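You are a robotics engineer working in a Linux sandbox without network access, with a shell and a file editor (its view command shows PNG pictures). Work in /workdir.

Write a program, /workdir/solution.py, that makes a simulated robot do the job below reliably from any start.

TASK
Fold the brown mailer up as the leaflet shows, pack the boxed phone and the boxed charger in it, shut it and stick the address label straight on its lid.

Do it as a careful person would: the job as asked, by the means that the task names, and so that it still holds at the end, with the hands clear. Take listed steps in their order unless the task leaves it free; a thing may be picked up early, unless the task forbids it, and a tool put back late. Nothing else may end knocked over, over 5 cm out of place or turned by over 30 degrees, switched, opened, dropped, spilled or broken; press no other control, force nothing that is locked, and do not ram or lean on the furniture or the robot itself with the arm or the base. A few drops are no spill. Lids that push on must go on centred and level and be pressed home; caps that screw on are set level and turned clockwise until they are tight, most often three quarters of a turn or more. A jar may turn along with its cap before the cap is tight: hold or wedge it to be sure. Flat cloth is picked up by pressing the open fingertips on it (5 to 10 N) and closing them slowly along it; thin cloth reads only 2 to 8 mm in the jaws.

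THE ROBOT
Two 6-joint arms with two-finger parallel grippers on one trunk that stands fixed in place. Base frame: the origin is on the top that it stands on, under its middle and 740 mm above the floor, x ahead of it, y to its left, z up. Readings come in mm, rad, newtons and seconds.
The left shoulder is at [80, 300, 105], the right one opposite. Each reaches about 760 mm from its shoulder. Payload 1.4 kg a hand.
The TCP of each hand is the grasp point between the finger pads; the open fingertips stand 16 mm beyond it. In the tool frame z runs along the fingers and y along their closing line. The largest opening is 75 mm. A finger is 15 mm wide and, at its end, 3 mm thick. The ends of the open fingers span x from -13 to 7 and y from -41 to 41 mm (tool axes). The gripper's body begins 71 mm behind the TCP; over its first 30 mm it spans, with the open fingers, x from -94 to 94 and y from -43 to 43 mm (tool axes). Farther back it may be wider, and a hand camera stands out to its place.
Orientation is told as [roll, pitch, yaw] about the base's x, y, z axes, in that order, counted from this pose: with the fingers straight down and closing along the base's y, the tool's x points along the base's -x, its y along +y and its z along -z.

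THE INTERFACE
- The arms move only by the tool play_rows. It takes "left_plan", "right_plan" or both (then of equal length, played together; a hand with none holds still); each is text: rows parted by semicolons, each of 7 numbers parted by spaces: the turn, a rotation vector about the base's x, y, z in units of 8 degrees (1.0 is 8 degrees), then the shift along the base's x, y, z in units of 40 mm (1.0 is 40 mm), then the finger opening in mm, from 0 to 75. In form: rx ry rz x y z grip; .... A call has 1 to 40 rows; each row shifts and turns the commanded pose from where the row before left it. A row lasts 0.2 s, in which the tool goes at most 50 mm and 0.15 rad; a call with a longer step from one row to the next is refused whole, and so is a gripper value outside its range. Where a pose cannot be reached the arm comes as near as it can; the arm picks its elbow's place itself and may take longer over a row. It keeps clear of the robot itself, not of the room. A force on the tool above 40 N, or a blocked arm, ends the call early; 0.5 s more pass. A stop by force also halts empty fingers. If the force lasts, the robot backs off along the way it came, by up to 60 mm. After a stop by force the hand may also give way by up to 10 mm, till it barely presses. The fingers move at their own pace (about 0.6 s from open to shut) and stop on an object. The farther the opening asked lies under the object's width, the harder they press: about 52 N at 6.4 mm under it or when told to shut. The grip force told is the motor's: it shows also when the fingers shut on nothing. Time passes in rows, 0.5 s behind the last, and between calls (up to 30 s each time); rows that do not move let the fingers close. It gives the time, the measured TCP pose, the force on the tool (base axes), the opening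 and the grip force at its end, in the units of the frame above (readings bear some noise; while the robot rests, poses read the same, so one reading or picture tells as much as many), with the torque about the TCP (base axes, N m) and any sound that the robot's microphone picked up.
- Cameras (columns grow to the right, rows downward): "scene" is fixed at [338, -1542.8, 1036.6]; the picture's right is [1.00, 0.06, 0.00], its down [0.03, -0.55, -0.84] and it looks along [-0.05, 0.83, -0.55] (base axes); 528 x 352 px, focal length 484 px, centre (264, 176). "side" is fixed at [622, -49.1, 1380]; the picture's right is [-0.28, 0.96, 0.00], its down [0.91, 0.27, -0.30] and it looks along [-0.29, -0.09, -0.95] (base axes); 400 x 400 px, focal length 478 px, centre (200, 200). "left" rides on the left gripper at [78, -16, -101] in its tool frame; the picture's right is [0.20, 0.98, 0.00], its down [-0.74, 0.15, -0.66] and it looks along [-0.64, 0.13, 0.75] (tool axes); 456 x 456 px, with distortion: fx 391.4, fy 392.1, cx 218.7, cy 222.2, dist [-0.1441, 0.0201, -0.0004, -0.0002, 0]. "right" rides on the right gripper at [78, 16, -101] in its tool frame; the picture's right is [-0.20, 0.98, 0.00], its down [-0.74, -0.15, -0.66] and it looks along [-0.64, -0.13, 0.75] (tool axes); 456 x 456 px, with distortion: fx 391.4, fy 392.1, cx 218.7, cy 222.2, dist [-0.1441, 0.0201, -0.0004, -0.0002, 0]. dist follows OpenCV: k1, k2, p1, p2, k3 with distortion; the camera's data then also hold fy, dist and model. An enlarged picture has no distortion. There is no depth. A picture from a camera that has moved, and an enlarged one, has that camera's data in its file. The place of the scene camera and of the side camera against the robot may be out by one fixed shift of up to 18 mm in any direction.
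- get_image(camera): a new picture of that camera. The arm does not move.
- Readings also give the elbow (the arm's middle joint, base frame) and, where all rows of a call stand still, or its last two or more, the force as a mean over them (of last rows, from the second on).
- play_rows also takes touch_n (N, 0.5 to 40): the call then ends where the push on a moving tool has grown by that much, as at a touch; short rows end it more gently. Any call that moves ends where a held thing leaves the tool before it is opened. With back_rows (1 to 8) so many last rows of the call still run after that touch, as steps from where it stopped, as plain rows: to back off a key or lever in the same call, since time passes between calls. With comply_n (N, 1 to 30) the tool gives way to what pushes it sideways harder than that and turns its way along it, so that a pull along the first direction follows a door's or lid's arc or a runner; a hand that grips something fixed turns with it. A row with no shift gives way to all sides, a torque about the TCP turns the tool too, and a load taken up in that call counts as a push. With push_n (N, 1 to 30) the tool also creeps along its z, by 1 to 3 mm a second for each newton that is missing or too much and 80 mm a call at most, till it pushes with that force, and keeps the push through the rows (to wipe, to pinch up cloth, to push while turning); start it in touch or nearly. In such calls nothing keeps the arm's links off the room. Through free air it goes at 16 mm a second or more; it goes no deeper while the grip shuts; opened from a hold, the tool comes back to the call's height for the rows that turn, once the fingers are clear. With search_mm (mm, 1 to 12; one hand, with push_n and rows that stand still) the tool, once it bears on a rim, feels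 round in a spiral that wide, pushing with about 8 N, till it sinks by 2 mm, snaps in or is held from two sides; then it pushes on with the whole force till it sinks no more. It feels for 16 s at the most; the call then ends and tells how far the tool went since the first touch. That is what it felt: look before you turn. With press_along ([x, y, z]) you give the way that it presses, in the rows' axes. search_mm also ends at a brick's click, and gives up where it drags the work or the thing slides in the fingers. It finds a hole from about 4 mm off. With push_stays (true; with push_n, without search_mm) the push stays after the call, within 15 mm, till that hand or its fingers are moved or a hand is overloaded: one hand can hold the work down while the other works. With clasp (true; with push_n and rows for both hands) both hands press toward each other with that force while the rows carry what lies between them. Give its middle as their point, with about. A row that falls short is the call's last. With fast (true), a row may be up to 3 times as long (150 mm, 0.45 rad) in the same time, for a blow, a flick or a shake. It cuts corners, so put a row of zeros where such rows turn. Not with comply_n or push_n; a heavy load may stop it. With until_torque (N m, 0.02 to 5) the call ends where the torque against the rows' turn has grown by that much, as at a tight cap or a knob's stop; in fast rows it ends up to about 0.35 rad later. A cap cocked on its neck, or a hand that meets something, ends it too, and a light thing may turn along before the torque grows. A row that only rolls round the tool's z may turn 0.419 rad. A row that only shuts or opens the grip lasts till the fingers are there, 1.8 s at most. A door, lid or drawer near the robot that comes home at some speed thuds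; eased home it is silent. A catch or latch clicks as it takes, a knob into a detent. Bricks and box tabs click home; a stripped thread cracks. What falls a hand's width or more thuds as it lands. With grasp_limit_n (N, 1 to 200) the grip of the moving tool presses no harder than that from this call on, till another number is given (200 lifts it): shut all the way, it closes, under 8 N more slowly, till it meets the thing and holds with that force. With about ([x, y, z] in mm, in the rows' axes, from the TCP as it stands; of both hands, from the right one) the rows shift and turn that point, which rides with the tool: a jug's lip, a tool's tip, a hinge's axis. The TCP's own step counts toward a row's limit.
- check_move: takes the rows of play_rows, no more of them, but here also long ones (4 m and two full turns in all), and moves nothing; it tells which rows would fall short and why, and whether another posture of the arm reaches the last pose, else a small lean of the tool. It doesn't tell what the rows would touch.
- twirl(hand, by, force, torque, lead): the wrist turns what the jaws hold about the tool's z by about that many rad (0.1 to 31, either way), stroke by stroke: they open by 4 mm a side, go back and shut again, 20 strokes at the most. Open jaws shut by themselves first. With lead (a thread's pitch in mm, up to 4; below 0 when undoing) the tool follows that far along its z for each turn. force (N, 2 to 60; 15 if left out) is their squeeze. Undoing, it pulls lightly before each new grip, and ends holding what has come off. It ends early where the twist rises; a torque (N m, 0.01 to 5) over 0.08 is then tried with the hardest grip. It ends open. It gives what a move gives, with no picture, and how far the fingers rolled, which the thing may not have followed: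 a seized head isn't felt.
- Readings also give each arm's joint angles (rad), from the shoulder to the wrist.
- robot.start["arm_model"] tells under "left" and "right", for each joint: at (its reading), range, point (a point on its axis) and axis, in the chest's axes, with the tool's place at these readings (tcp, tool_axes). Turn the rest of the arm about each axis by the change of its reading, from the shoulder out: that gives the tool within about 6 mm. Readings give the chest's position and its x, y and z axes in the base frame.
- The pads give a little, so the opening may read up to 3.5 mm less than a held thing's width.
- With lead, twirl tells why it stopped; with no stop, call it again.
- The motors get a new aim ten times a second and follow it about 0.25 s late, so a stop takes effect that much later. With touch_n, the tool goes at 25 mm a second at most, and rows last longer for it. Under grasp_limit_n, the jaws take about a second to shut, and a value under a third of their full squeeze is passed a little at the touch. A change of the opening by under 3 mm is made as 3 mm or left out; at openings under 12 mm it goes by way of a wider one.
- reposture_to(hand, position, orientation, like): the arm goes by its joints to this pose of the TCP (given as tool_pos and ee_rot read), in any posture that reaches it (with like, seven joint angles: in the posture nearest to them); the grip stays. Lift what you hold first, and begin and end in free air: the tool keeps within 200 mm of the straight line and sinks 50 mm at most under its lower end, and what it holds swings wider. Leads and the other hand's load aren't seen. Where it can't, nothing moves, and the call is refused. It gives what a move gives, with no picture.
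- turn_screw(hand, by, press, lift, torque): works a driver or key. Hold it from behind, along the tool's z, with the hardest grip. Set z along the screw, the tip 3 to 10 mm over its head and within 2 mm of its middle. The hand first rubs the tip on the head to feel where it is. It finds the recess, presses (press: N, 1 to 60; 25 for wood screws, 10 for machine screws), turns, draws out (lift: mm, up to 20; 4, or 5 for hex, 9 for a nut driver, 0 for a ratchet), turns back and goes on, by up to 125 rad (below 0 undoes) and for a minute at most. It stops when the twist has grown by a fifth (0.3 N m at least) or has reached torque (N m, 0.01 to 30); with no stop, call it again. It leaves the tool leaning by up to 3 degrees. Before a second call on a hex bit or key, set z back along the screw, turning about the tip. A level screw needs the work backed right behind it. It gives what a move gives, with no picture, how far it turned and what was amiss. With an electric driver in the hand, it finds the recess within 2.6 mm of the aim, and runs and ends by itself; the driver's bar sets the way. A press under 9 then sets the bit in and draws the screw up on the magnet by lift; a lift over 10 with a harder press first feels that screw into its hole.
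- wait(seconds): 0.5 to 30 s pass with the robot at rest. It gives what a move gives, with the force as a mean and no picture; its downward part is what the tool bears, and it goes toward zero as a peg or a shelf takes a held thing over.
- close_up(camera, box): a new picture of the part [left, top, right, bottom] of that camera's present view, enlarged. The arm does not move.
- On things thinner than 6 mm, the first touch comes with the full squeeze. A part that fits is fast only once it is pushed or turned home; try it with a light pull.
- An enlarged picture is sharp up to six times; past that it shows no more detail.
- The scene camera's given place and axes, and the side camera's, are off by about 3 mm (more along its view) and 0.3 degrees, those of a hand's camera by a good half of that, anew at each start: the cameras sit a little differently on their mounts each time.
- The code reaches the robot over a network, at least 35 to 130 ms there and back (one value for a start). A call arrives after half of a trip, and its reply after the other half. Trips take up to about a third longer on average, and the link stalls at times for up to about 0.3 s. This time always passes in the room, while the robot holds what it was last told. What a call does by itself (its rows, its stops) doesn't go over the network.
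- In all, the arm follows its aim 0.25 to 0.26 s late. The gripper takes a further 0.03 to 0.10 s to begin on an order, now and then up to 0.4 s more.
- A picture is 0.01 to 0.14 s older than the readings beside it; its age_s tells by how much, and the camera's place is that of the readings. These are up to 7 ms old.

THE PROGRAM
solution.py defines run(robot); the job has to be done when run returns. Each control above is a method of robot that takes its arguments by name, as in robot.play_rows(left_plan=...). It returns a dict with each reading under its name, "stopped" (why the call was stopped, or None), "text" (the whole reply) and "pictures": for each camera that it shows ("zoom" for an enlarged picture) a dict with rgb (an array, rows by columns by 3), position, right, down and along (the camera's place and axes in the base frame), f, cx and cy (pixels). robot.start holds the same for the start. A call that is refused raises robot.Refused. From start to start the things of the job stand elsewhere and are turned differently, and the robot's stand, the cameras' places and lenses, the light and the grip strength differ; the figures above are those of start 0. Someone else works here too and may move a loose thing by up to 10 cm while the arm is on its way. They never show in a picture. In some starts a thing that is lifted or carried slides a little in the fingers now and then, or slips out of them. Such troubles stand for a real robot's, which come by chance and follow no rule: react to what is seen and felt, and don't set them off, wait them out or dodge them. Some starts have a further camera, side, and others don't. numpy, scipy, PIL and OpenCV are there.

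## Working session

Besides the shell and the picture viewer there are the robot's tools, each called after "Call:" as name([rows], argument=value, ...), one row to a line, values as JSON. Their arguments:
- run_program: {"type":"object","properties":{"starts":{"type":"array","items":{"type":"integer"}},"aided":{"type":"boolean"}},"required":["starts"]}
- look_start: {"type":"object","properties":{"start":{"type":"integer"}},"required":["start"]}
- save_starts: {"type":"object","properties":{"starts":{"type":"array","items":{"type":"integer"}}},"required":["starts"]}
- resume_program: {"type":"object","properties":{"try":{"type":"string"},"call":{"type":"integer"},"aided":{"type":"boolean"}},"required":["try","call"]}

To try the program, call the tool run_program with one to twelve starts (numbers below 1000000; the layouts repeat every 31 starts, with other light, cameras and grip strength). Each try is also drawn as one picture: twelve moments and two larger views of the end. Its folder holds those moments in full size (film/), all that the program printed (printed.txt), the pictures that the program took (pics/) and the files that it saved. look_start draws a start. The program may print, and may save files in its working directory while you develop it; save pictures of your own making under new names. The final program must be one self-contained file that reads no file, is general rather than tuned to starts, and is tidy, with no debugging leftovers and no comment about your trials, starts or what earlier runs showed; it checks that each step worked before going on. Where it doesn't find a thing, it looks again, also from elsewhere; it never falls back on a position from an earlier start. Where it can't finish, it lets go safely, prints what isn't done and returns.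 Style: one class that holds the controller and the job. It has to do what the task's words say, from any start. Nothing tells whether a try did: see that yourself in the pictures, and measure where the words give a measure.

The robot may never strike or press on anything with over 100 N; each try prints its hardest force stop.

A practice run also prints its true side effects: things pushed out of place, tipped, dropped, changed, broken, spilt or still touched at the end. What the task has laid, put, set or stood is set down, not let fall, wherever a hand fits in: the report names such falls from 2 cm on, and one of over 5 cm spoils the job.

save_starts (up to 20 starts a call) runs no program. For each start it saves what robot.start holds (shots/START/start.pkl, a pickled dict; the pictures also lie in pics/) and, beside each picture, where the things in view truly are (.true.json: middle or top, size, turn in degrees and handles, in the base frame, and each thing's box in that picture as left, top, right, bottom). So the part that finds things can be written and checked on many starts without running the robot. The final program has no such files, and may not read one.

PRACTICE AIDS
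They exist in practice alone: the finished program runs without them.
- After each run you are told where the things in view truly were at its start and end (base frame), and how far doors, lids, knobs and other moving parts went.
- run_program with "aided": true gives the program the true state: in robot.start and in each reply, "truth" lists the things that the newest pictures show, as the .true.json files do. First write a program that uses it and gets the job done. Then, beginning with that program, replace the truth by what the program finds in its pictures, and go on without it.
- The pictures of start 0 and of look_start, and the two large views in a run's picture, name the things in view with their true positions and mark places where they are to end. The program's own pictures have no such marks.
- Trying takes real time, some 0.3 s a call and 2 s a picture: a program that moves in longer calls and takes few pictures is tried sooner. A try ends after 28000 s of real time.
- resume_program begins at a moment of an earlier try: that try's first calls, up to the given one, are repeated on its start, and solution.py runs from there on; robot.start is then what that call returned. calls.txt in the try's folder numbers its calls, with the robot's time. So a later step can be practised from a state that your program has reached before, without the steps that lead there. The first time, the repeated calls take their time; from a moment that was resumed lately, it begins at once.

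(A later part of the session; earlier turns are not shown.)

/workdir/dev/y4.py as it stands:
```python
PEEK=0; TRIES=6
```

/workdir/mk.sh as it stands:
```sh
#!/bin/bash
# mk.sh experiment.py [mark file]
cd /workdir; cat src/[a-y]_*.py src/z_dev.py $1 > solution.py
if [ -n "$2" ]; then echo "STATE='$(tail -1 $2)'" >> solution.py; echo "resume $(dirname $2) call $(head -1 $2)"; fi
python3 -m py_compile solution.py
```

```bash
cd /workdir && ./mk.sh dev/y4.py && cp -r src old/src_ctx10b && python3 tools/dry.py 16 | tail -3
```

```text
#446 1095s do r cost 0.0/0.0
end #450 1111s real 84 cpu 91
```

Call:
run_program(starts=[195,197,199,200,201,202,203,204,205,206,208,209], aided=true)

```text
start 195: the program ran to its end; ended at 1323 s after 585 calls; force stops 0; side effects: none; picture: runs/106_start195/film.png
truly, at the start (base frame, mm): brown mailer middle [271.0, -229.0, 2.0], turned 73.0 degrees; boxed phone middle [318.0, -631.0, 9.0], turned -31.0 degrees; brown mailer inside top [267.0, -228.0, 3.0], turned 73.0 degrees; boxed charger middle [161.0, -581.0, 10.0], turned 18.0 degrees; address label middle [182.0, 96.0, 75.0], turned 111.0 degrees; brown mailer front wall middle [364.0, -259.0, 2.0], turned to 0.0 degrees (shut 90.0, open 0.0); brown mailer left front ear middle [323.0, -387.0, 2.0], turned to -0.0 degrees (shut 90.0, open 0.0); brown mailer right front ear middle [404.0, -130.0, 2.0], turned to -0.0 degrees (shut 90.0, open 0.0); brown mailer left outer wall middle [229.0, -363.0, 2.0], turned to 0.0 degrees (shut 90.0, open 0.0); brown mailer left wall top middle [218.0, -396.0, 2.0], turned to 0.0 degrees (shut 90.0, open 0.0); brown mailer right outer wall middle [313.0, -96.0, 2.0], turned to 0.0 degrees (shut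 90.0, open 0.0); brown mailer left inner wall middle [208.0, -429.0, 2.0], turned to 0.0 degrees (shut 90.0, open 0.0); brown mailer back wall middle [177.0, -200.0, 2.0], turned to -0.0 degrees (shut 90.0, open 0.0); brown mailer right wall top middle [324.0, -63.0, 2.0], turned to 0.0 degrees (shut 90.0, open 0.0); brown mailer left back ear middle [138.0, -329.0, 2.0], turned to 0.0 degrees (shut 90.0, open 0.0); brown mailer right inner wall middle [334.0, -30.0, 2.0], turned to 0.0 degrees (shut 90.0, open 0.0)
truly, at the end (base frame, mm): brown mailer middle [352.0, -197.0, 2.0], turned 41.0 degrees; boxed phone middle [350.0, -201.0, 12.0], turned 42.0 degrees; brown mailer inside top [349.0, -194.0, 3.0], turned 41.0 degrees; boxed charger middle [349.0, -202.0, 31.0], turned 40.0 degrees; address label middle [365.0, -181.0, 64.0], turned 39.0 degrees; brown mailer left front ear middle [297.0, -295.0, 32.0], turned to 89.6 degrees (shut 90.0, open 0.0); brown mailer left wall top middle [273.0, -267.0, 65.0], turned to 83.1 degrees (shut 90.0, open 0.0); brown mailer left outer wall middle [270.0, -269.0, 33.0], turned to 89.6 degrees (shut 90.0, open 0.0); label feeder middle [147.0, 82.0, 38.0], turned 112.0 degrees; brown mailer left inner wall middle [276.0, -264.0, 34.0], turned to 96.2 degrees (shut 90.0, open 0.0); brown mailer left lid wing middle [281.0, -260.0, 39.0], turned to 96.5 degrees (shut 90.0, open 0.0); brown mailer left back ear middle [249.0, -240.0, 31.0], turned to 89.6 degrees (shut 90.0, open 0.0); brown mailer front wall middle [396.0, -247.0, 33.0], turned to 89.3 degrees (shut 90.0, open 0.0); brown mailer tuck flap middle [394.0, -245.0, 32.0], turned to 88.6 degrees (shut 90.0, open 0.0); brown mailer lid middle [351.0, -197.0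, 62.0], turned to 91.0 degrees (shut 90.0, open 0.0); brown mailer right back ear middle [406.0, -101.0, 31.0], turned to 89.6 degrees (shut 90.0, open 0.0)
truly, parts that move: brown mailer front wall turns from 90 (shut) to 0 (open) degrees: 0 at the start, 0 to 161.5 on the way, 89.3 at the end; brown mailer left front ear turns from 90 (shut) to 0 (open) degrees: -0 at the start, -78.1 to 153.3 on the way, 89.6 at the end; brown mailer right front ear turns from 90 (shut) to 0 (open) degrees: -0 at the start, -78.9 to 169.7 on the way, 89.7 at the end; brown mailer left outer wall turns from 90 (shut) to 0 (open) degrees: 0 at the start, 0 to 90.4 on the way, 89.6 at the end; brown mailer left wall top turns from 90 (shut) to 0 (open) degrees: 0 at the start, 0 to 100.1 on the way, 83.1 at the end; brown mailer right outer wall turns from 90 (shut) to 0 (open) degrees: 0 at the start, -0.4 to 90.6 on the way, 89.6 at the end; brown mailer left inner wall turns from 90 (shut) to 0 (open) degrees: 0 at the start, 0 to 106.8 on the way, 96.2 at the end; brown mailer back wall turns from 90 (shut) to 0 (open) degrees: -0 at the start, -0.1 to 159.3 on the way, 91.1 at the end

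start 197: the program ran to its end; ended at 1289 s after 576 calls; force stops 1, the hardest at 40 N; side effects: none; picture: runs/106_start197/film.png
truly, at the start (base frame, mm): brown mailer middle [303.0, -208.0, 2.0], turned 90.0 degrees; boxed phone middle [272.0, -644.0, 9.0], turned 174.0 degrees; brown mailer inside top [299.0, -208.0, 3.0], turned 90.0 degrees; boxed charger middle [180.0, -541.0, 10.0], turned -75.0 degrees; address label middle [371.0, 167.0, 75.0], turned 85.0 degrees; brown mailer left front ear middle [399.0, -343.0, 2.0], turned to 0.0 degrees (shut 90.0, open 0.0); brown mailer front wall middle [400.0, -208.0, 2.0], turned to 0.0 degrees (shut 90.0, open 0.0); brown mailer left outer wall middle [302.0, -348.0, 2.0], turned to 0.0 degrees (shut 90.0, open 0.0); label feeder middle [333.0, 170.0, 38.0], turned 85.0 degrees; brown mailer left wall top middle [302.0, -383.0, 2.0], turned to 0.0 degrees (shut 90.0, open 0.0); brown mailer left inner wall middle [302.0, -417.0, 2.0], turned to 0.0 degrees (shut 90.0, open 0.0); brown mailer left back ear middle [206.0, -342.0, 2.0], turned to 0.0 degrees (shut 90.0, open 0.0); brown mailer back wall middle [204.0, -208.0, 2.0], turned to -0.0 degrees (shut 90.0, open 0.0); brown mailer right front ear middle [400.0, -73.0, 2.0], turned to 0.0 degrees (shut 90.0, open 0.0); brown mailer right outer wall middle [303.0, -68.0, 2.0], turned to 0.0 degrees (shut 90.0, open 0.0); brown mailer right wall top middle [303.0, -33.0, 2.0], turned to 0.0 degrees (shut 90.0, open 0.0)
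truly, at the end (base frame, mm): brown mailer middle [332.0, -152.0, 2.0], turned 49.0 degrees; brown mailer inside top [329.0, -149.0, 3.0], turned 49.0 degrees; boxed charger middle [331.0, -158.0, 31.0], turned 50.0 degrees; address label middle [344.0, -138.0, 64.0], turned 48.0 degrees; brown mailer left wall top middle [263.0, -232.0, 65.0], turned to 81.0 degrees (shut 90.0, open 0.0); brown mailer lid middle [331.0, -152.0, 62.0], turned to 90.9 degrees (shut 90.0, open 0.0); brown mailer front wall middle [383.0, -195.0, 33.0], turned to 89.3 degrees (shut 90.0, open 0.0); brown mailer tuck flap middle [380.0, -193.0, 32.0], turned to 88.7 degrees (shut 90.0, open 0.0); brown mailer left front ear middle [292.0, -256.0, 32.0], turned to 89.6 degrees (shut 90.0, open 0.0); label feeder middle [333.0, 170.0, 38.0], turned 85.0 degrees; brown mailer left lid wing middle [271.0, -224.0, 39.0], turned to 97.0 degrees (shut 90.0, open 0.0); brown mailer left inner wall middle [266.0, -229.0, 35.0], turned to 98.3 degrees (shut 90.0, open 0.0); brown mailer left outer wall middle [261.0, -234.0, 33.0], turned to 89.6 degrees (shut 90.0, open 0.0); brown mailer left back ear middle [236.0, -208.0, 31.0], turned to 89.6 degrees (shut 90.0, open 0.0); brown mailer right wall top middle [400.0, -72.0, 65.0], turned to 82.6 degrees (shut 90.0, open 0.0); brown mailer back wall middle [282.0, -109.0, 33.0], turned to 91.1 degrees (shut 90.0, open 0.0)
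truly, parts that move: brown mailer left front ear turns from 90 (shut) to 0 (open) degrees: 0 at the start, -66.7 to 148.3 on the way, 89.6 at the end; brown mailer front wall turns from 90 (shut) to 0 (open) degrees: 0 at the start, 0 to 157.3 on the way, 89.3 at the end; brown mailer left outer wall turns from 90 (shut) to 0 (open) degrees: 0 at the start, -0.1 to 90.6 on the way, 89.6 at the end; brown mailer left wall top turns from 90 (shut) to 0 (open) degrees: 0 at the start, -0.1 to 97.6 on the way, 81 at the end; brown mailer left inner wall turns from 90 (shut) to 0 (open) degrees: 0 at the start, -0.1 to 110.6 on the way, 98.3 at the end; brown mailer left back ear turns from 90 (shut) to 0 (open) degrees: 0 at the start, -77.2 to 142.3 on the way, 89.6 at the end; brown mailer back wall turns from 90 (shut) to 0 (open) degrees: -0 at the start, -0 to 160.8 on the way, 91.1 at the end; brown mailer right front ear turns from 90 (shut) to 0 (open) degrees: 0 at the start, -66.7 to 167.4 on the way, 89.6 at the end

start 199: the program ran to its end; ended at 1240 s after 563 calls; force stops 2, the hardest at 44 N; side effects: none; picture: runs/106_start199/film.png
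truly, at the start (base frame, mm): brown mailer middle [262.0, 17.0, 2.0], turned 92.0 degrees; boxed phone middle [286.0, -343.0, 9.0], turned -174.0 degrees; brown mailer inside top [258.0, 16.0, 3.0], turned 92.0 degrees; boxed charger middle [173.0, -410.0, 10.0], turned 87.0 degrees; address label middle [367.0, 341.0, 75.0], turned 83.0 degrees; label feeder middle [330.0, 346.0, 38.0], turned 83.0 degrees; brown mailer right front ear middle [354.0, 155.0, 2.0], turned to -0.0 degrees (shut 90.0, open 0.0); brown mailer right inner wall middle [254.0, 226.0, 2.0], turned to 0.0 degrees (shut 90.0, open 0.0); brown mailer left inner wall middle [270.0, -193.0, 2.0], turned to 0.0 degrees (shut 90.0, open 0.0); brown mailer right wall top middle [255.0, 191.0, 2.0], turned to 0.0 degrees (shut 90.0, open 0.0); brown mailer left front ear middle [364.0, -115.0, 2.0], turned to -0.0 degrees (shut 90.0, open 0.0); brown mailer left wall top middle [268.0, -158.0, 2.0], turned to 0.0 degrees (shut 90.0, open 0.0); brown mailer right outer wall middle [257.0, 156.0, 2.0], turned to 0.0 degrees (shut 90.0, open 0.0); brown mailer left outer wall middle [267.0, -123.0, 2.0], turned to 0.0 degrees (shut 90.0, open 0.0); brown mailer front wall middle [360.0, 20.0, 2.0], turned to 0.0 degrees (shut 90.0, open 0.0); brown mailer right back ear middle [160.0, 148.0, 2.0], turned to 0.0 degrees (shut 90.0, open 0.0)
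truly, at the end (base frame, mm): brown mailer middle [354.0, -93.0, 2.0], turned 125.0 degrees; boxed phone middle [358.0, -89.0, 12.0], turned 124.0 degrees; brown mailer inside top [351.0, -95.0, 3.0], turned 125.0 degrees; boxed charger middle [355.0, -86.0, 31.0], turned 126.0 degrees; address label middle [341.0, -76.0, 64.0], turned -57.0 degrees; brown mailer left wall top middle [415.0, -179.0, 65.0], turned to 80.8 degrees (shut 90.0, open 0.0); brown mailer left back ear middle [385.0, -200.0, 31.0], turned to 89.6 degrees (shut 90.0, open 0.0); brown mailer left outer wall middle [417.0, -181.0, 33.0], turned to 89.6 degrees (shut 90.0, open 0.0); brown mailer left inner wall middle [413.0, -176.0, 35.0], turned to 98.5 degrees (shut 90.0, open 0.0); brown mailer left lid wing middle [408.0, -170.0, 39.0], turned to 97.1 degrees (shut 90.0, open 0.0); brown mailer left front ear middle [445.0, -157.0, 32.0], turned to 89.6 degrees (shut 90.0, open 0.0); brown mailer back wall middle [300.0, -131.0, 33.0], turned to 90.6 degrees (shut 90.0, open 0.0); brown mailer lid middle [354.0, -93.0, 62.0], turned to 91.5 degrees (shut 90.0, open 0.0); label feeder middle [330.0, 346.0, 38.0], turned 83.0 degrees; brown mailer tuck flap middle [406.0, -56.0, 32.0], turned to 88.1 degrees (shut 90.0, open 0.0); brown mailer front wall middle [409.0, -54.0, 33.0], turned to 89.7 degrees (shut 90.0, open 0.0)
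truly, parts that move: brown mailer right front ear turns from 90 (shut) to 0 (open) degrees: -0 at the start, -61.3 to 152.3 on the way, 89.6 at the end; brown mailer right inner wall turns from 90 (shut) to 0 (open) degrees: 0 at the start, 0 to 108.8 on the way, 96.7 at the end; brown mailer left inner wall turns from 90 (shut) to 0 (open) degrees: 0 at the start, -0.2 to 111.6 on the way, 98.5 at the end; brown mailer right wall top turns from 90 (shut) to 0 (open) degrees: 0 at the start, 0 to 100.4 on the way, 82.6 at the end; brown mailer left front ear turns from 90 (shut) to 0 (open) degrees: -0 at the start, -61.3 to 164.2 on the way, 89.6 at the end; brown mailer left wall top turns from 90 (shut) to 0 (open) degrees: 0 at the start, 0 to 99.9 on the way, 80.8 at the end; brown mailer right outer wall turns from 90 (shut) to 0 (open) degrees: 0 at the start, -0.1 to 90.4 on the way, 89.6 at the end; brown mailer left outer wall turns from 90 (shut) to 0 (open) degrees: 0 at the start, 0 to 90.5 on the way, 89.6 at the end

start 200: the program ran to its end; ended at 1039 s after 418 calls; force stops 6, the hardest at 62 N; side effects: none; picture: runs/106_start200/film.png
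truly, at the start (base frame, mm): brown mailer middle [238.0, -233.0, 2.0], turned 96.0 degrees; boxed phone middle [268.0, -674.0, 9.0], turned 109.0 degrees; brown mailer inside top [234.0, -234.0, 3.0], turned 96.0 degrees; boxed charger middle [148.0, -605.0, 10.0], turned -168.0 degrees; address label middle [211.0, 172.0, 75.0], turned 86.0 degrees; brown mailer left front ear middle [349.0, -357.0, 2.0], turned to -0.0 degrees (shut 90.0, open 0.0); brown mailer front wall middle [336.0, -223.0, 2.0], turned to 0.0 degrees (shut 90.0, open 0.0); brown mailer left outer wall middle [253.0, -373.0, 2.0], turned to 0.0 degrees (shut 90.0, open 0.0); brown mailer left wall top middle [257.0, -407.0, 2.0], turned to 0.0 degrees (shut 90.0, open 0.0); brown mailer left inner wall middle [260.0, -441.0, 2.0], turned to 0.0 degrees (shut 90.0, open 0.0); brown mailer right front ear middle [320.0, -89.0, 2.0], turned to -0.0 degrees (shut 90.0, open 0.0); label feeder middle [173.0, 174.0, 38.0], turned 86.0 degrees; brown mailer left back ear middle [156.0, -378.0, 2.0], turned to 0.0 degrees (shut 90.0, open 0.0); brown mailer back wall middle [141.0, -244.0, 2.0], turned to -0.0 degrees (shut 90.0, open 0.0); brown mailer right outer wall middle [224.0, -94.0, 2.0], turned to 0.0 degrees (shut 90.0, open 0.0); brown mailer right wall top middle [220.0, -59.0, 2.0], turned to 0.0 degrees (shut 90.0, open 0.0)
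truly, at the end (base frame, mm): brown mailer middle [303.0, -13.0, 2.0], turned -121.0 degrees; boxed phone middle [268.0, -674.0, 9.0], turned 109.0 degrees; brown mailer inside top [306.0, -16.0, 3.0], turned -121.0 degrees; boxed charger middle [148.0, -605.0, 10.0], turned -168.0 degrees; address label middle [272.0, 314.0, 75.0], turned 84.0 degrees; brown mailer left front ear middle [295.0, 140.0, 32.0], turned to -40.0 degrees (shut 90.0, open 0.0); label feeder middle [234.0, 318.0, 38.0], turned 84.0 degrees; brown mailer left outer wall middle [375.0, 107.0, 2.0], turned to 0.5 degrees (shut 90.0, open 0.0); brown mailer left wall top middle [393.0, 137.0, 2.0], turned to -0.5 degrees (shut 90.0, open 0.0); brown mailer front wall middle [246.0, 21.0, 33.0], turned to 90.2 degrees (shut 90.0, open 0.0); brown mailer left inner wall middle [410.0, 166.0, 2.0], turned to -0.5 degrees (shut 90.0, open 0.0); brown mailer left back ear middle [442.0, 54.0, 32.0], turned to -37.0 degrees (shut 90.0, open 0.0); brown mailer left lid wing middle [457.0, 35.0, 117.0], turned to 0.1 degrees (shut 90.0, open 0.0); brown mailer back wall middle [360.0, -48.0, 33.0], turned to 90.0 degrees (shut 90.0, open 0.0); brown mailer right front ear middle [218.0, -85.0, 32.0], turned to 89.6 degrees (shut 90.0, open 0.0); brown mailer right inner wall middle [251.0, -100.0, 35.0], turned to 98.1 degrees (shut 90.0, open 0.0)
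truly, parts that move: brown mailer left front ear turns from 90 (shut) to 0 (open) degrees: -0 at the start, -75 to 0.1 on the way, -40 at the end; brown mailer front wall turns from 90 (shut) to 0 (open) degrees: 0 at the start, 0 to 160.1 on the way, 90.2 at the end; brown mailer left outer wall turns from 90 (shut) to 0 (open) degrees: 0 at the start, -2.9 to 8.2 on the way, 0.5 at the end; brown mailer left wall top turns from 90 (shut) to 0 (open) degrees: 0 at the start, -1.6 to 0.5 on the way, -0.5 at the end; brown mailer left inner wall turns from 90 (shut) to 0 (open) degrees: 0 at the start, -1.3 to 0.4 on the way, -0.5 at the end; brown mailer right front ear turns from 90 (shut) to 0 (open) degrees: -0 at the start, -75 to 153.6 on the way, 89.6 at the end; brown mailer left back ear turns from 90 (shut) to 0 (open) degrees: 0 at the start, -75.7 to 1 on the way, -37 at the end; brown mailer back wall turns from 90 (shut) to 0 (open) degrees: -0 at the start, -1 to 160.3 on the way, 90 at the end

start 201: the program ran to its end; ended at 1901 s after 786 calls; force stops 0; side effects: post label on the floor; post box on the floor; post phone on the floor; post charger on the floor; picture: runs/106_start201/film.png
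truly, at the start (base frame, mm): brown mailer middle [223.0, -184.0, 2.0], turned 80.0 degrees; boxed phone middle [272.0, -572.0, 9.0], turned 122.0 degrees; brown mailer inside top [219.0, -183.0, 3.0], turned 80.0 degrees; boxed charger middle [114.0, -630.0, 10.0], turned 125.0 degrees; address label middle [252.0, 181.0, 75.0], turned 99.0 degrees; brown mailer left front ear middle [295.0, -333.0, 2.0], turned to -0.0 degrees (shut 90.0, open 0.0); brown mailer front wall middle [320.0, -201.0, 2.0], turned to 0.0 degrees (shut 90.0, open 0.0); label feeder middle [215.0, 175.0, 38.0], turned 99.0 degrees; brown mailer left outer wall middle [198.0, -321.0, 2.0], turned to 0.0 degrees (shut 90.0, open 0.0); brown mailer left wall top middle [192.0, -356.0, 2.0], turned to 0.0 degrees (shut 90.0, open 0.0); brown mailer left inner wall middle [186.0, -389.0, 2.0], turned to 0.0 degrees (shut 90.0, open 0.0); brown mailer right front ear middle [343.0, -68.0, 2.0], turned to -0.0 degrees (shut 90.0, open 0.0); brown mailer right outer wall middle [248.0, -46.0, 2.0], turned to 0.0 degrees (shut 90.0, open 0.0); brown mailer left back ear middle [104.0, -299.0, 2.0], turned to 0.0 degrees (shut 90.0, open 0.0); brown mailer back wall middle [127.0, -166.0, 2.0], turned to -0.0 degrees (shut 90.0, open 0.0); brown mailer right inner wall middle [261.0, 22.0, 2.0], turned to 0.0 degrees (shut 90.0, open 0.0)
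truly, at the end (base frame, mm): brown mailer middle [389.0, 187.0, -738.0], turned 34.0 degrees; boxed phone middle [646.0, -146.0, -731.0], turned -31.0 degrees; brown mailer inside top [387.0, 190.0, -737.0], turned 34.0 degrees; boxed charger middle [430.0, -2.0, -730.0], turned -93.0 degrees; address label middle [506.0, -220.0, -740.0], turned 37.0 degrees; label feeder middle [215.0, 175.0, 38.0], turned 99.0 degrees; blue cloth middle [-106.0, 159.0, 20.0], its own corners [[-124.0, 271.0, 1.0], [-94.0, 167.0, 1.0], [-53.0, 94.0, 7.0], [-169.0, 179.0, 2.0]], 21% lying open
truly, parts that move: brown mailer left front ear turns from 90 (shut) to 0 (open) degrees: -0 at the start, -72.3 to 164.1 on the way, 89.6 at the end; brown mailer front wall turns from 90 (shut) to 0 (open) degrees: 0 at the start, 0 to 159.2 on the way, 90.2 at the end; brown mailer left outer wall turns from 90 (shut) to 0 (open) degrees: 0 at the start, 0 to 90.5 on the way, 89.6 at the end; brown mailer left wall top turns from 90 (shut) to 0 (open) degrees: 0 at the start, -0.1 to 99.9 on the way, 81.2 at the end; brown mailer left inner wall turns from 90 (shut) to 0 (open) degrees: 0 at the start, -0.1 to 111.1 on the way, 98.1 at the end; brown mailer right front ear turns from 90 (shut) to 0 (open) degrees: -0 at the start, -72.3 to 156.3 on the way, 89.6 at the end; brown mailer right outer wall turns from 90 (shut) to 0 (open) degrees: 0 at the start, -0.1 to 90.5 on the way, 89.6 at the end; brown mailer left back ear turns from 90 (shut) to 0 (open) degrees: 0 at the start, -73.4 to 153.7 on the way, 89.6 at the end

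start 202: the program ran to its end; ended at 1425 s after 652 calls; force stops 1, the hardest at 41 N; side effects: post phone on the floor; post charger on the floor; picture: runs/106_start202/film.png
truly, at the start (base frame, mm): brown mailer middle [305.0, -149.0, 2.0], turned 94.0 degrees; boxed phone middle [281.0, -654.0, 9.0], turned 83.0 degrees; brown mailer inside top [301.0, -149.0, 3.0], turned 94.0 degrees; boxed charger middle [167.0, -546.0, 10.0], turned 27.0 degrees; address label middle [355.0, 155.0, 75.0], turned 71.0 degrees; brown mailer left front ear middle [411.0, -277.0, 2.0], turned to 0.0 degrees (shut 90.0, open 0.0); brown mailer left outer wall middle [314.0, -289.0, 2.0], turned to 0.0 degrees (shut 90.0, open 0.0); brown mailer left wall top middle [317.0, -323.0, 2.0], turned to 0.0 degrees (shut 90.0, open 0.0); brown mailer left inner wall middle [319.0, -358.0, 2.0], turned to 0.0 degrees (shut 90.0, open 0.0); label feeder middle [319.0, 167.0, 38.0], turned 71.0 degrees; brown mailer front wall middle [403.0, -142.0, 2.0], turned to 0.0 degrees (shut 90.0, open 0.0); brown mailer left back ear middle [218.0, -290.0, 2.0], turned to 0.0 degrees (shut 90.0, open 0.0); brown mailer back wall middle [207.0, -156.0, 2.0], turned to -0.0 degrees (shut 90.0, open 0.0); brown mailer right inner wall middle [291.0, 60.0, 2.0], turned to -0.0 degrees (shut 90.0, open 0.0); brown mailer left lid wing middle [118.0, -282.0, 2.0], turned to 0.0 degrees (shut 90.0, open 0.0); brown mailer right wall top middle [293.0, 26.0, 2.0], turned to -0.0 degrees (shut 90.0, open 0.0)
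truly, at the end (base frame, mm): brown mailer middle [477.0, -17.0, -648.0], turned 80.0 degrees; boxed phone middle [780.0, -90.0, -731.0], turned -9.0 degrees; brown mailer inside top [481.0, -18.0, -647.0], turned 80.0 degrees; boxed charger middle [548.0, -68.0, -730.0], turned 80.0 degrees; address label middle [355.0, 155.0, 75.0], turned 71.0 degrees; label feeder middle [319.0, 167.0, 38.0], turned 71.0 degrees; blue cloth middle [-56.0, 159.0, 20.0], its own corners [[-74.0, 271.0, 1.0], [-44.0, 167.0, 1.0], [-3.0, 94.0, 7.0], [-119.0, 179.0, 2.0]], 21% lying open
truly, parts that move: brown mailer left front ear turns from 90 (shut) to 0 (open) degrees: 0 at the start, -45.8 to 148.1 on the way, 89.6 at the end; brown mailer left outer wall turns from 90 (shut) to 0 (open) degrees: 0 at the start, -0.2 to 91 on the way, 89.7 at the end; brown mailer left wall top turns from 90 (shut) to 0 (open) degrees: 0 at the start, -0.1 to 82.8 on the way, 79.7 at the end; brown mailer left inner wall turns from 90 (shut) to 0 (open) degrees: 0 at the start, -0.1 to 108.3 on the way, 99.5 at the end; brown mailer front wall turns from 90 (shut) to 0 (open) degrees: 0 at the start, 0 to 151.2 on the way, 90.6 at the end; brown mailer left back ear turns from 90 (shut) to 0 (open) degrees: 0 at the start, -78.9 to 145.9 on the way, 89.6 at the end; brown mailer back wall turns from 90 (shut) to 0 (open) degrees: -0 at the start, -0 to 161.4 on the way, 89.7 at the end; brown mailer right inner wall turns from 90 (shut) to 0 (open) degrees: -0 at the start, -0.1 to 110 on the way, 97.7 at the end

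start 203: the program ran to its end; ended at 1381 s after 585 calls; force stops 0; side effects: post box on the floor; post phone on the floor; post charger on the floor; picture: runs/106_start203/film.png
truly, at the start (base frame, mm): brown mailer middle [282.0, -210.0, 2.0], turned 107.0 degrees; boxed phone middle [276.0, -653.0, 9.0], turned 87.0 degrees; brown mailer inside top [278.0, -211.0, 3.0], turned 107.0 degrees; boxed charger middle [161.0, -545.0, 10.0], turned 152.0 degrees; address label middle [251.0, 169.0, 75.0], turned 90.0 degrees; brown mailer left front ear middle [413.0, -312.0, 2.0], turned to -0.0 degrees (shut 90.0, open 0.0); brown mailer left outer wall middle [322.0, -344.0, 2.0], turned to 0.0 degrees (shut 90.0, open 0.0); brown mailer left wall top middle [332.0, -378.0, 2.0], turned to 0.0 degrees (shut 90.0, open 0.0); brown mailer front wall middle [376.0, -182.0, 2.0], turned to 0.0 degrees (shut 90.0, open 0.0); brown mailer left inner wall middle [342.0, -410.0, 2.0], turned to 0.0 degrees (shut 90.0, open 0.0); brown mailer left back ear middle [228.0, -367.0, 2.0], turned to 0.0 degrees (shut 90.0, open 0.0); label feeder middle [213.0, 169.0, 38.0], turned 90.0 degrees; brown mailer back wall middle [188.0, -238.0, 2.0], turned to -0.0 degrees (shut 90.0, open 0.0); brown mailer right front ear middle [336.0, -53.0, 2.0], turned to -0.0 degrees (shut 90.0, open 0.0); brown mailer right outer wall middle [242.0, -76.0, 2.0], turned to 0.0 degrees (shut 90.0, open 0.0); brown mailer left lid wing middle [129.0, -382.0, 2.0], turned to 0.0 degrees (shut 90.0, open 0.0)
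truly, at the end (base frame, mm): brown mailer middle [437.0, -173.0, -630.0], turned -172.0 degrees; boxed phone middle [535.0, -100.0, -716.0], turned 40.0 degrees; brown mailer inside top [439.0, -177.0, -630.0], turned -172.0 degrees; boxed charger middle [603.0, -20.0, -730.0], turned 39.0 degrees; address label middle [251.0, 169.0, 75.0], turned 90.0 degrees; label feeder middle [213.0, 169.0, 38.0], turned 90.0 degrees; blue cloth middle [-56.0, 159.0, 20.0], its own corners [[-74.0, 271.0, 1.0], [-44.0, 167.0, 1.0], [-3.0, 94.0, 7.0], [-119.0, 179.0, 2.0]], 21% lying open; orange t-shirt middle [-121.0, -644.0, 53.0], its own corners (two of the hem, then the upper outer ends) [[-213.0, -616.0, 2.0], [-167.0, -633.0, 1.0], [-211.0, -707.0, 15.0], [-199.0, -689.0, 5.0]], the middle of its top edge [-99.0, -644.0, 94.0], 11% lying open
truly, parts that move: brown mailer left front ear turns from 90 (shut) to 0 (open) degrees: -0 at the start, -72.7 to 153.5 on the way, 89.6 at the end; brown mailer left outer wall turns from 90 (shut) to 0 (open) degrees: 0 at the start, -0.2 to 90.4 on the way, 89.6 at the end; brown mailer left wall top turns from 90 (shut) to 0 (open) degrees: 0 at the start, 0 to 99.7 on the way, 80.5 at the end; brown mailer front wall turns from 90 (shut) to 0 (open) degrees: 0 at the start, 0 to 159.3 on the way, 89.8 at the end; brown mailer left inner wall turns from 90 (shut) to 0 (open) degrees: 0 at the start, 0 to 111 on the way, 98.8 at the end; brown mailer left back ear turns from 90 (shut) to 0 (open) degrees: 0 at the start, -76.1 to 144.1 on the way, 89.6 at the end; brown mailer back wall turns from 90 (shut) to 0 (open) degrees: -0 at the start, -0 to 161 on the way, 89.3 at the end; brown mailer right front ear turns from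 90 (shut) to 0 (open) degrees: -0 at the start, -72.7 to 165.9 on the way, 89.7 at the end

start 204: the program ran to its end; ended at 1414 s after 595 calls; force stops 0; side effects: post box on the floor; post charger on the floor; picture: runs/106_start204/film.png
truly, at the start (base frame, mm): brown mailer middle [260.0, -190.0, 2.0], turned 110.0 degrees; boxed phone middle [315.0, -612.0, 9.0], turned -95.0 degrees; brown mailer inside top [256.0, -191.0, 3.0], turned 110.0 degrees; boxed charger middle [194.0, -588.0, 10.0], turned -41.0 degrees; address label middle [176.0, 144.0, 75.0], turned 107.0 degrees; brown mailer left front ear middle [396.0, -284.0, 2.0], turned to -0.0 degrees (shut 90.0, open 0.0); brown mailer left outer wall middle [307.0, -321.0, 2.0], turned to 0.0 degrees (shut 90.0, open 0.0); brown mailer left wall top middle [319.0, -354.0, 2.0], turned to 0.0 degrees (shut 90.0, open 0.0); brown mailer left inner wall middle [330.0, -386.0, 2.0], turned to 0.0 degrees (shut 90.0, open 0.0); brown mailer front wall middle [352.0, -156.0, 2.0], turned to 0.0 degrees (shut 90.0, open 0.0); brown mailer left back ear middle [214.0, -349.0, 2.0], turned to 0.0 degrees (shut 90.0, open 0.0); brown mailer back wall middle [167.0, -223.0, 2.0], turned to -0.0 degrees (shut 90.0, open 0.0); brown mailer right front ear middle [305.0, -30.0, 2.0], turned to -0.0 degrees (shut 90.0, open 0.0); brown mailer left lid wing middle [116.0, -369.0, 2.0], turned to 0.0 degrees (shut 90.0, open 0.0); label feeder middle [140.0, 133.0, 38.0], turned 107.0 degrees; brown mailer right outer wall middle [212.0, -58.0, 2.0], turned to 0.0 degrees (shut 90.0, open 0.0)
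truly, at the end (base frame, mm): brown mailer middle [400.0, 7.0, -738.0], turned 75.0 degrees; boxed phone middle [432.0, -17.0, -728.0], turned -105.0 degrees; brown mailer inside top [397.0, 8.0, -737.0], turned 75.0 degrees; boxed charger middle [629.0, -74.0, -730.0], turned -120.0 degrees; address label middle [176.0, 144.0, 75.0], turned 107.0 degrees; label feeder middle [140.0, 133.0, 38.0], turned 107.0 degrees; blue cloth middle [-56.0, 159.0, 20.0], its own corners [[-74.0, 271.0, 1.0], [-44.0, 167.0, 1.0], [-3.0, 94.0, 7.0], [-119.0, 179.0, 2.0]], 21% lying open
truly, parts that move: brown mailer left front ear turns from 90 (shut) to 0 (open) degrees: -0 at the start, -71.5 to 155.9 on the way, 89.6 at the end; brown mailer left outer wall turns from 90 (shut) to 0 (open) degrees: 0 at the start, -0.1 to 90.4 on the way, 89.6 at the end; brown mailer left wall top turns from 90 (shut) to 0 (open) degrees: 0 at the start, 0 to 100.2 on the way, 83.7 at the end; brown mailer left inner wall turns from 90 (shut) to 0 (open) degrees: 0 at the start, 0 to 107.7 on the way, 95.6 at the end; brown mailer front wall turns from 90 (shut) to 0 (open) degrees: 0 at the start, 0 to 158.9 on the way, 90.4 at the end; brown mailer left back ear turns from 90 (shut) to 0 (open) degrees: 0 at the start, -73.3 to 144.2 on the way, 89.6 at the end; brown mailer back wall turns from 90 (shut) to 0 (open) degrees: -0 at the start, -0.1 to 160.4 on the way, 89.2 at the end; brown mailer right front ear turns from 90 (shut) to 0 (open) degrees: -0 at the start, -71.5 to 163.6 on the way, 89.6 at the end

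start 205: the program ran to its end; ended at 1309 s after 560 calls; force stops 1, the hardest at 40 N; side effects: none; picture: runs/106_start205/film.png
truly, at the start (base frame, mm): brown mailer middle [256.0, -159.0, 2.0], turned 66.0 degrees; boxed phone middle [310.0, -454.0, 9.0], turned -15.0 degrees; brown mailer inside top [252.0, -157.0, 3.0], turned 66.0 degrees; boxed charger middle [158.0, -498.0, 10.0], turned 69.0 degrees; address label middle [257.0, 256.0, 75.0], turned 88.0 degrees; brown mailer left front ear middle [290.0, -321.0, 2.0], turned to -0.0 degrees (shut 90.0, open 0.0); brown mailer front wall middle [345.0, -198.0, 2.0], turned to 0.0 degrees (shut 90.0, open 0.0); label feeder middle [219.0, 258.0, 38.0], turned 88.0 degrees; brown mailer left outer wall middle [199.0, -287.0, 2.0], turned to 0.0 degrees (shut 90.0, open 0.0); brown mailer left wall top middle [185.0, -319.0, 2.0], turned to 0.0 degrees (shut 90.0, open 0.0); brown mailer right front ear middle [398.0, -75.0, 2.0], turned to -0.0 degrees (shut 90.0, open 0.0); brown mailer left inner wall middle [171.0, -350.0, 2.0], turned to 0.0 degrees (shut 90.0, open 0.0); brown mailer right inner wall middle [340.0, 32.0, 2.0], turned to 0.0 degrees (shut 90.0, open 0.0); brown mailer right outer wall middle [312.0, -31.0, 2.0], turned to 0.0 degrees (shut 90.0, open 0.0); brown mailer left back ear middle [113.0, -243.0, 2.0], turned to 0.0 degrees (shut 90.0, open 0.0); brown mailer back wall middle [166.0, -119.0, 2.0], turned to -0.0 degrees (shut 90.0, open 0.0)
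truly, at the end (base frame, mm): brown mailer middle [350.0, -33.0, 2.0], turned 121.0 degrees; boxed phone middle [352.0, -23.0, 12.0], turned -60.0 degrees; brown mailer inside top [347.0, -35.0, 3.0], turned 121.0 degrees; boxed charger middle [351.0, -26.0, 31.0], turned 122.0 degrees; address label middle [340.0, -12.0, 64.0], turned 122.0 degrees; label feeder middle [219.0, 258.0, 38.0], turned 88.0 degrees; brown mailer right front ear middle [327.0, 76.0, 32.0], turned to 89.6 degrees (shut 90.0, open 0.0); brown mailer right wall top middle [296.0, 57.0, 65.0], turned to 83.1 degrees (shut 90.0, open 0.0); brown mailer right outer wall middle [294.0, 60.0, 33.0], turned to 89.6 degrees (shut 90.0, open 0.0); brown mailer right inner wall middle [298.0, 54.0, 34.0], turned to 96.2 degrees (shut 90.0, open 0.0); brown mailer right lid wing middle [301.0, 49.0, 39.0], turned to 95.0 degrees (shut 90.0, open 0.0); brown mailer right back ear middle [265.0, 38.0, 31.0], turned to 89.6 degrees (shut 90.0, open 0.0); brown mailer front wall middle [407.0, 2.0, 33.0], turned to 89.6 degrees (shut 90.0, open 0.0); brown mailer tuck flap middle [405.0, 1.0, 32.0], turned to 88.3 degrees (shut 90.0, open 0.0); brown mailer lid middle [350.0, -33.0, 62.0], turned to 91.2 degrees (shut 90.0, open 0.0); brown mailer back wall middle [294.0, -67.0, 33.0], turned to 90.8 degrees (shut 90.0, open 0.0)
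truly, parts that move: brown mailer left front ear turns from 90 (shut) to 0 (open) degrees: -0 at the start, -30.1 to 146.6 on the way, 89.6 at the end; brown mailer front wall turns from 90 (shut) to 0 (open) degrees: 0 at the start, 0 to 148.1 on the way, 89.6 at the end; brown mailer left outer wall turns from 90 (shut) to 0 (open) degrees: 0 at the start, 0 to 90.4 on the way, 89.6 at the end; brown mailer left wall top turns from 90 (shut) to 0 (open) degrees: 0 at the start, -0.1 to 100.2 on the way, 83.1 at the end; brown mailer right front ear turns from 90 (shut) to 0 (open) degrees: -0 at the start, -30.1 to 163.4 on the way, 89.6 at the end; brown mailer left inner wall turns from 90 (shut) to 0 (open) degrees: 0 at the start, -0.2 to 108.8 on the way, 96.2 at the end; brown mailer right inner wall turns from 90 (shut) to 0 (open) degrees: 0 at the start, -0.1 to 109.7 on the way, 96.2 at the end; brown mailer right outer wall turns from 90 (shut) to 0 (open) degrees: 0 at the start, 0 to 90.4 on the way, 89.6 at the end

start 206: the program ran to its end; ended at 1358 s after 583 calls; force stops 1, the hardest at 40 N; side effects: none; picture: runs/106_start206/film.png
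truly, at the start (base frame, mm): brown mailer middle [291.0, -220.0, 2.0], turned 84.0 degrees; boxed phone middle [280.0, -664.0, 9.0], turned 86.0 degrees; brown mailer inside top [287.0, -220.0, 3.0], turned 84.0 degrees; boxed charger middle [131.0, -609.0, 10.0], turned 67.0 degrees; address label middle [302.0, 176.0, 75.0], turned 83.0 degrees; brown mailer front wall middle [388.0, -229.0, 2.0], turned to 0.0 degrees (shut 90.0, open 0.0); brown mailer left front ear middle [374.0, -363.0, 2.0], turned to -0.0 degrees (shut 90.0, open 0.0); brown mailer left outer wall middle [277.0, -359.0, 2.0], turned to 0.0 degrees (shut 90.0, open 0.0); label feeder middle [264.0, 180.0, 38.0], turned 83.0 degrees; brown mailer left wall top middle [274.0, -394.0, 2.0], turned to 0.0 degrees (shut 90.0, open 0.0); brown mailer left inner wall middle [271.0, -428.0, 2.0], turned to 0.0 degrees (shut 90.0, open 0.0); brown mailer right front ear middle [400.0, -95.0, 2.0], turned to -0.0 degrees (shut 90.0, open 0.0); brown mailer left back ear middle [181.0, -345.0, 2.0], turned to 0.0 degrees (shut 90.0, open 0.0); brown mailer back wall middle [193.0, -211.0, 2.0], turned to -0.0 degrees (shut 90.0, open 0.0); brown mailer right outer wall middle [304.0, -81.0, 2.0], turned to 0.0 degrees (shut 90.0, open 0.0); brown mailer right wall top middle [308.0, -46.0, 2.0], turned to 0.0 degrees (shut 90.0, open 0.0)
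truly, at the end (base frame, mm): brown mailer middle [348.0, -104.0, 2.0], turned 105.0 degrees; boxed phone middle [353.0, -105.0, 12.0], turned -76.0 degrees; brown mailer inside top [344.0, -105.0, 3.0], turned 105.0 degrees; boxed charger middle [349.0, -97.0, 31.0], turned 105.0 degrees; address label middle [341.0, -87.0, 64.0], turned 102.0 degrees; label feeder middle [264.0, 180.0, 38.0], turned 83.0 degrees; brown mailer left wall top middle [374.0, -206.0, 65.0], turned to 81.6 degrees (shut 90.0, open 0.0); brown mailer left back ear middle [340.0, -215.0, 31.0], turned to 89.6 degrees (shut 90.0, open 0.0); brown mailer left outer wall middle [375.0, -209.0, 33.0], turned to 89.6 degrees (shut 90.0, open 0.0); brown mailer left inner wall middle [374.0, -202.0, 35.0], turned to 97.7 degrees (shut 90.0, open 0.0); brown mailer left lid wing middle [372.0, -196.0, 39.0], turned to 95.7 degrees (shut 90.0, open 0.0); brown mailer left front ear middle [410.0, -196.0, 32.0], turned to 89.7 degrees (shut 90.0, open 0.0); brown mailer right wall top middle [321.0, -2.0, 65.0], turned to 83.6 degrees (shut 90.0, open 0.0); brown mailer right front ear middle [357.0, 7.0, 32.0], turned to 89.6 degrees (shut 90.0, open 0.0); brown mailer right outer wall middle [320.0, 1.0, 33.0], turned to 89.6 degrees (shut 90.0, open 0.0); brown mailer right inner wall middle [322.0, -6.0, 34.0], turned to 95.7 degrees (shut 90.0, open 0.0)
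truly, parts that move: brown mailer front wall turns from 90 (shut) to 0 (open) degrees: 0 at the start, 0 to 144.3 on the way, 89.4 at the end; brown mailer left front ear turns from 90 (shut) to 0 (open) degrees: -0 at the start, -23.3 to 168.5 on the way, 89.7 at the end; brown mailer left outer wall turns from 90 (shut) to 0 (open) degrees: 0 at the start, 0 to 90.5 on the way, 89.6 at the end; brown mailer left wall top turns from 90 (shut) to 0 (open) degrees: 0 at the start, -0.1 to 99.7 on the way, 81.6 at the end; brown mailer left inner wall turns from 90 (shut) to 0 (open) degrees: 0 at the start, -0.1 to 110.3 on the way, 97.7 at the end; brown mailer right front ear turns from 90 (shut) to 0 (open) degrees: -0 at the start, -23.3 to 149.6 on the way, 89.6 at the end; brown mailer left back ear turns from 90 (shut) to 0 (open) degrees: 0 at the start, -71.6 to 154.8 on the way, 89.6 at the end; brown mailer back wall turns from 90 (shut) to 0 (open) degrees: -0 at the start, -0.3 to 159 on the way, 90.9 at the end

start 208: the program ran to its end; ended at 1252 s after 559 calls; force stops 0; side effects: none; picture: runs/106_start208/film.png
truly, at the start (base frame, mm): brown mailer middle [265.0, -153.0, 2.0], turned 74.0 degrees; boxed phone middle [280.0, -602.0, 9.0], turned -102.0 degrees; brown mailer inside top [262.0, -152.0, 3.0], turned 74.0 degrees; boxed charger middle [152.0, -495.0, 10.0], turned -33.0 degrees; address label middle [180.0, 131.0, 75.0], turned 102.0 degrees; brown mailer left front ear middle [321.0, -309.0, 2.0], turned to -0.0 degrees (shut 90.0, open 0.0); brown mailer front wall middle [359.0, -180.0, 2.0], turned to 0.0 degrees (shut 90.0, open 0.0); brown mailer left outer wall middle [227.0, -287.0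, 2.0], turned to -0.0 degrees (shut 90.0, open 0.0); brown mailer left wall top middle [217.0, -321.0, 2.0], turned to 0.0 degrees (shut 90.0, open 0.0); brown mailer left inner wall middle [208.0, -354.0, 2.0], turned to 0.0 degrees (shut 90.0, open 0.0); brown mailer right front ear middle [395.0, -50.0, 2.0], turned to -0.0 degrees (shut 90.0, open 0.0); brown mailer right inner wall middle [323.0, 48.0, 2.0], turned to 0.0 degrees (shut 90.0, open 0.0); brown mailer left back ear middle [135.0, -256.0, 2.0], turned to 0.0 degrees (shut 90.0, open 0.0); brown mailer back wall middle [171.0, -126.0, 2.0], turned to 0.0 degrees (shut 90.0, open 0.0); brown mailer right outer wall middle [304.0, -18.0, 2.0], turned to -0.0 degrees (shut 90.0, open 0.0); brown mailer right wall top middle [313.0, 15.0, 2.0], turned to 0.0 degrees (shut 90.0, open 0.0)
truly, at the end (base frame, mm): brown mailer middle [382.0, -112.0, 2.0], turned 121.0 degrees; boxed phone middle [384.0, -104.0, 12.0], turned -59.0 degrees; brown mailer inside top [379.0, -114.0, 3.0], turned 121.0 degrees; boxed charger middle [384.0, -105.0, 31.0], turned -60.0 degrees; address label middle [374.0, -97.0, 64.0], turned 120.0 degrees; brown mailer left wall top middle [436.0, -202.0, 65.0], turned to 82.4 degrees (shut 90.0, open 0.0); brown mailer left back ear middle [405.0, -221.0, 31.0], turned to 89.6 degrees (shut 90.0, open 0.0); brown mailer left lid wing middle [431.0, -194.0, 39.0], turned to 95.2 degrees (shut 90.0, open 0.0); brown mailer left inner wall middle [434.0, -199.0, 34.0], turned to 96.9 degrees (shut 90.0, open 0.0); brown mailer left outer wall middle [438.0, -205.0, 33.0], turned to 89.6 degrees (shut 90.0, open 0.0); brown mailer lid middle [381.0, -112.0, 62.0], turned to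 91.3 degrees (shut 90.0, open 0.0); brown mailer back wall middle [325.0, -146.0, 33.0], turned to 90.7 degrees (shut 90.0, open 0.0); brown mailer left front ear middle [467.0, -183.0, 32.0], turned to 89.8 degrees (shut 90.0, open 0.0); brown mailer tuck flap middle [437.0, -79.0, 32.0], turned to 88.2 degrees (shut 90.0, open 0.0); brown mailer front wall middle [439.0, -78.0, 33.0], turned to 89.5 degrees (shut 90.0, open 0.0); brown mailer right wall top middle [328.0, -21.0, 65.0], turned to 84.4 degrees (shut 90.0, open 0.0)
truly, parts that move: brown mailer left front ear turns from 90 (shut) to 0 (open) degrees: -0 at the start, -77.8 to 171.3 on the way, 89.8 at the end; brown mailer front wall turns from 90 (shut) to 0 (open) degrees: 0 at the start, 0 to 161.1 on the way, 89.5 at the end; brown mailer left outer wall turns from 90 (shut) to 0 (open) degrees: -0 at the start, -0 to 90.5 on the way, 89.6 at the end; brown mailer left wall top turns from 90 (shut) to 0 (open) degrees: 0 at the start, 0 to 99.9 on the way, 82.4 at the end; brown mailer left inner wall turns from 90 (shut) to 0 (open) degrees: 0 at the start, 0 to 110.9 on the way, 96.9 at the end; brown mailer right front ear turns from 90 (shut) to 0 (open) degrees: -0 at the start, -77.8 to 161.9 on the way, 89.6 at the end; brown mailer right inner wall turns from 90 (shut) to 0 (open) degrees: 0 at the start, 0 to 108.3 on the way, 94.9 at the end; brown mailer left back ear turns from 90 (shut) to 0 (open) degrees: 0 at the start, -70.6 to 150.8 on the way, 89.6 at the end

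start 209: the program ran to its end; ended at 1315 s after 568 calls; force stops 0; side effects: none; picture: runs/106_start209/film.png
truly, at the start (base frame, mm): brown mailer middle [280.0, -226.0, 2.0], turned 114.0 degrees; boxed phone middle [290.0, -663.0, 9.0], turned 82.0 degrees; brown mailer inside top [276.0, -227.0, 3.0], turned 114.0 degrees; boxed charger middle [167.0, -636.0, 10.0], turned -29.0 degrees; address label middle [215.0, 122.0, 75.0], turned 88.0 degrees; brown mailer left front ear middle [423.0, -310.0, 2.0], turned to -0.0 degrees (shut 90.0, open 0.0); brown mailer left outer wall middle [336.0, -354.0, 2.0], turned to 0.0 degrees (shut 90.0, open 0.0); brown mailer left wall top middle [350.0, -385.0, 2.0], turned to 0.0 degrees (shut 90.0, open 0.0); brown mailer front wall middle [369.0, -186.0, 2.0], turned to 0.0 degrees (shut 90.0, open 0.0); brown mailer left inner wall middle [364.0, -417.0, 2.0], turned to 0.0 degrees (shut 90.0, open 0.0); brown mailer left back ear middle [246.0, -388.0, 2.0], turned to 0.0 degrees (shut 90.0, open 0.0); brown mailer back wall middle [190.0, -265.0, 2.0], turned to -0.0 degrees (shut 90.0, open 0.0); brown mailer right front ear middle [314.0, -63.0, 2.0], turned to -0.0 degrees (shut 90.0, open 0.0); brown mailer right outer wall middle [223.0, -97.0, 2.0], turned to 0.0 degrees (shut 90.0, open 0.0); label feeder middle [177.0, 124.0, 38.0], turned 88.0 degrees; brown mailer left lid wing middle [149.0, -415.0, 2.0], turned to 0.0 degrees (shut 90.0, open 0.0)
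truly, at the end (base frame, mm): brown mailer middle [381.0, -7.0, 2.0], turned 123.0 degrees; boxed phone middle [382.0, -1.0, 12.0], turned 123.0 degrees; brown mailer inside top [377.0, -9.0, 3.0], turned 123.0 degrees; boxed charger middle [380.0, 0.0, 31.0], turned -57.0 degrees; address label middle [369.0, 13.0, 64.0], turned 125.0 degrees; brown mailer right wall top middle [323.0, 81.0, 65.0], turned to 84.5 degrees (shut 90.0, open 0.0); brown mailer right front ear middle [354.0, 101.0, 32.0], turned to 89.6 degrees (shut 90.0, open 0.0); brown mailer right outer wall middle [321.0, 84.0, 33.0], turned to 89.6 degrees (shut 90.0, open 0.0); brown mailer right inner wall middle [325.0, 78.0, 34.0], turned to 94.9 degrees (shut 90.0, open 0.0); brown mailer right lid wing middle [330.0, 72.0, 39.0], turned to 97.8 degrees (shut 90.0, open 0.0); brown mailer right back ear middle [293.0, 61.0, 31.0], turned to 89.6 degrees (shut 90.0, open 0.0); label feeder middle [177.0, 123.0, 38.0], turned 88.0 degrees; brown mailer front wall middle [437.0, 29.0, 33.0], turned to 89.5 degrees (shut 90.0, open 0.0); brown mailer tuck flap middle [434.0, 28.0, 32.0], turned to 88.4 degrees (shut 90.0, open 0.0); brown mailer lid middle [380.0, -7.0, 62.0], turned to 91.1 degrees (shut 90.0, open 0.0); brown mailer back wall middle [325.0, -43.0, 33.0], turned to 90.9 degrees (shut 90.0, open 0.0)
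truly, parts that move: brown mailer left front ear turns from 90 (shut) to 0 (open) degrees: -0 at the start, -70.1 to 162.6 on the way, 89.6 at the end; brown mailer left outer wall turns from 90 (shut) to 0 (open) degrees: 0 at the start, -0.1 to 90.5 on the way, 89.6 at the end; brown mailer left wall top turns from 90 (shut) to 0 (open) degrees: 0 at the start, 0 to 100 on the way, 82.4 at the end; brown mailer front wall turns from 90 (shut) to 0 (open) degrees: 0 at the start, 0 to 158.5 on the way, 89.5 at the end; brown mailer left inner wall turns from 90 (shut) to 0 (open) degrees: 0 at the start, 0 to 110.6 on the way, 97 at the end; brown mailer left back ear turns from 90 (shut) to 0 (open) degrees: 0 at the start, -77.6 to 142.6 on the way, 89.6 at the end; brown mailer back wall turns from 90 (shut) to 0 (open) degrees: -0 at the start, -0.1 to 160.9 on the way, 90.9 at the end; brown mailer right front ear turns from 90 (shut) to 0 (open) degrees: -0 at the start, -70.1 to 167.3 on the way, 89.6 at the end
```

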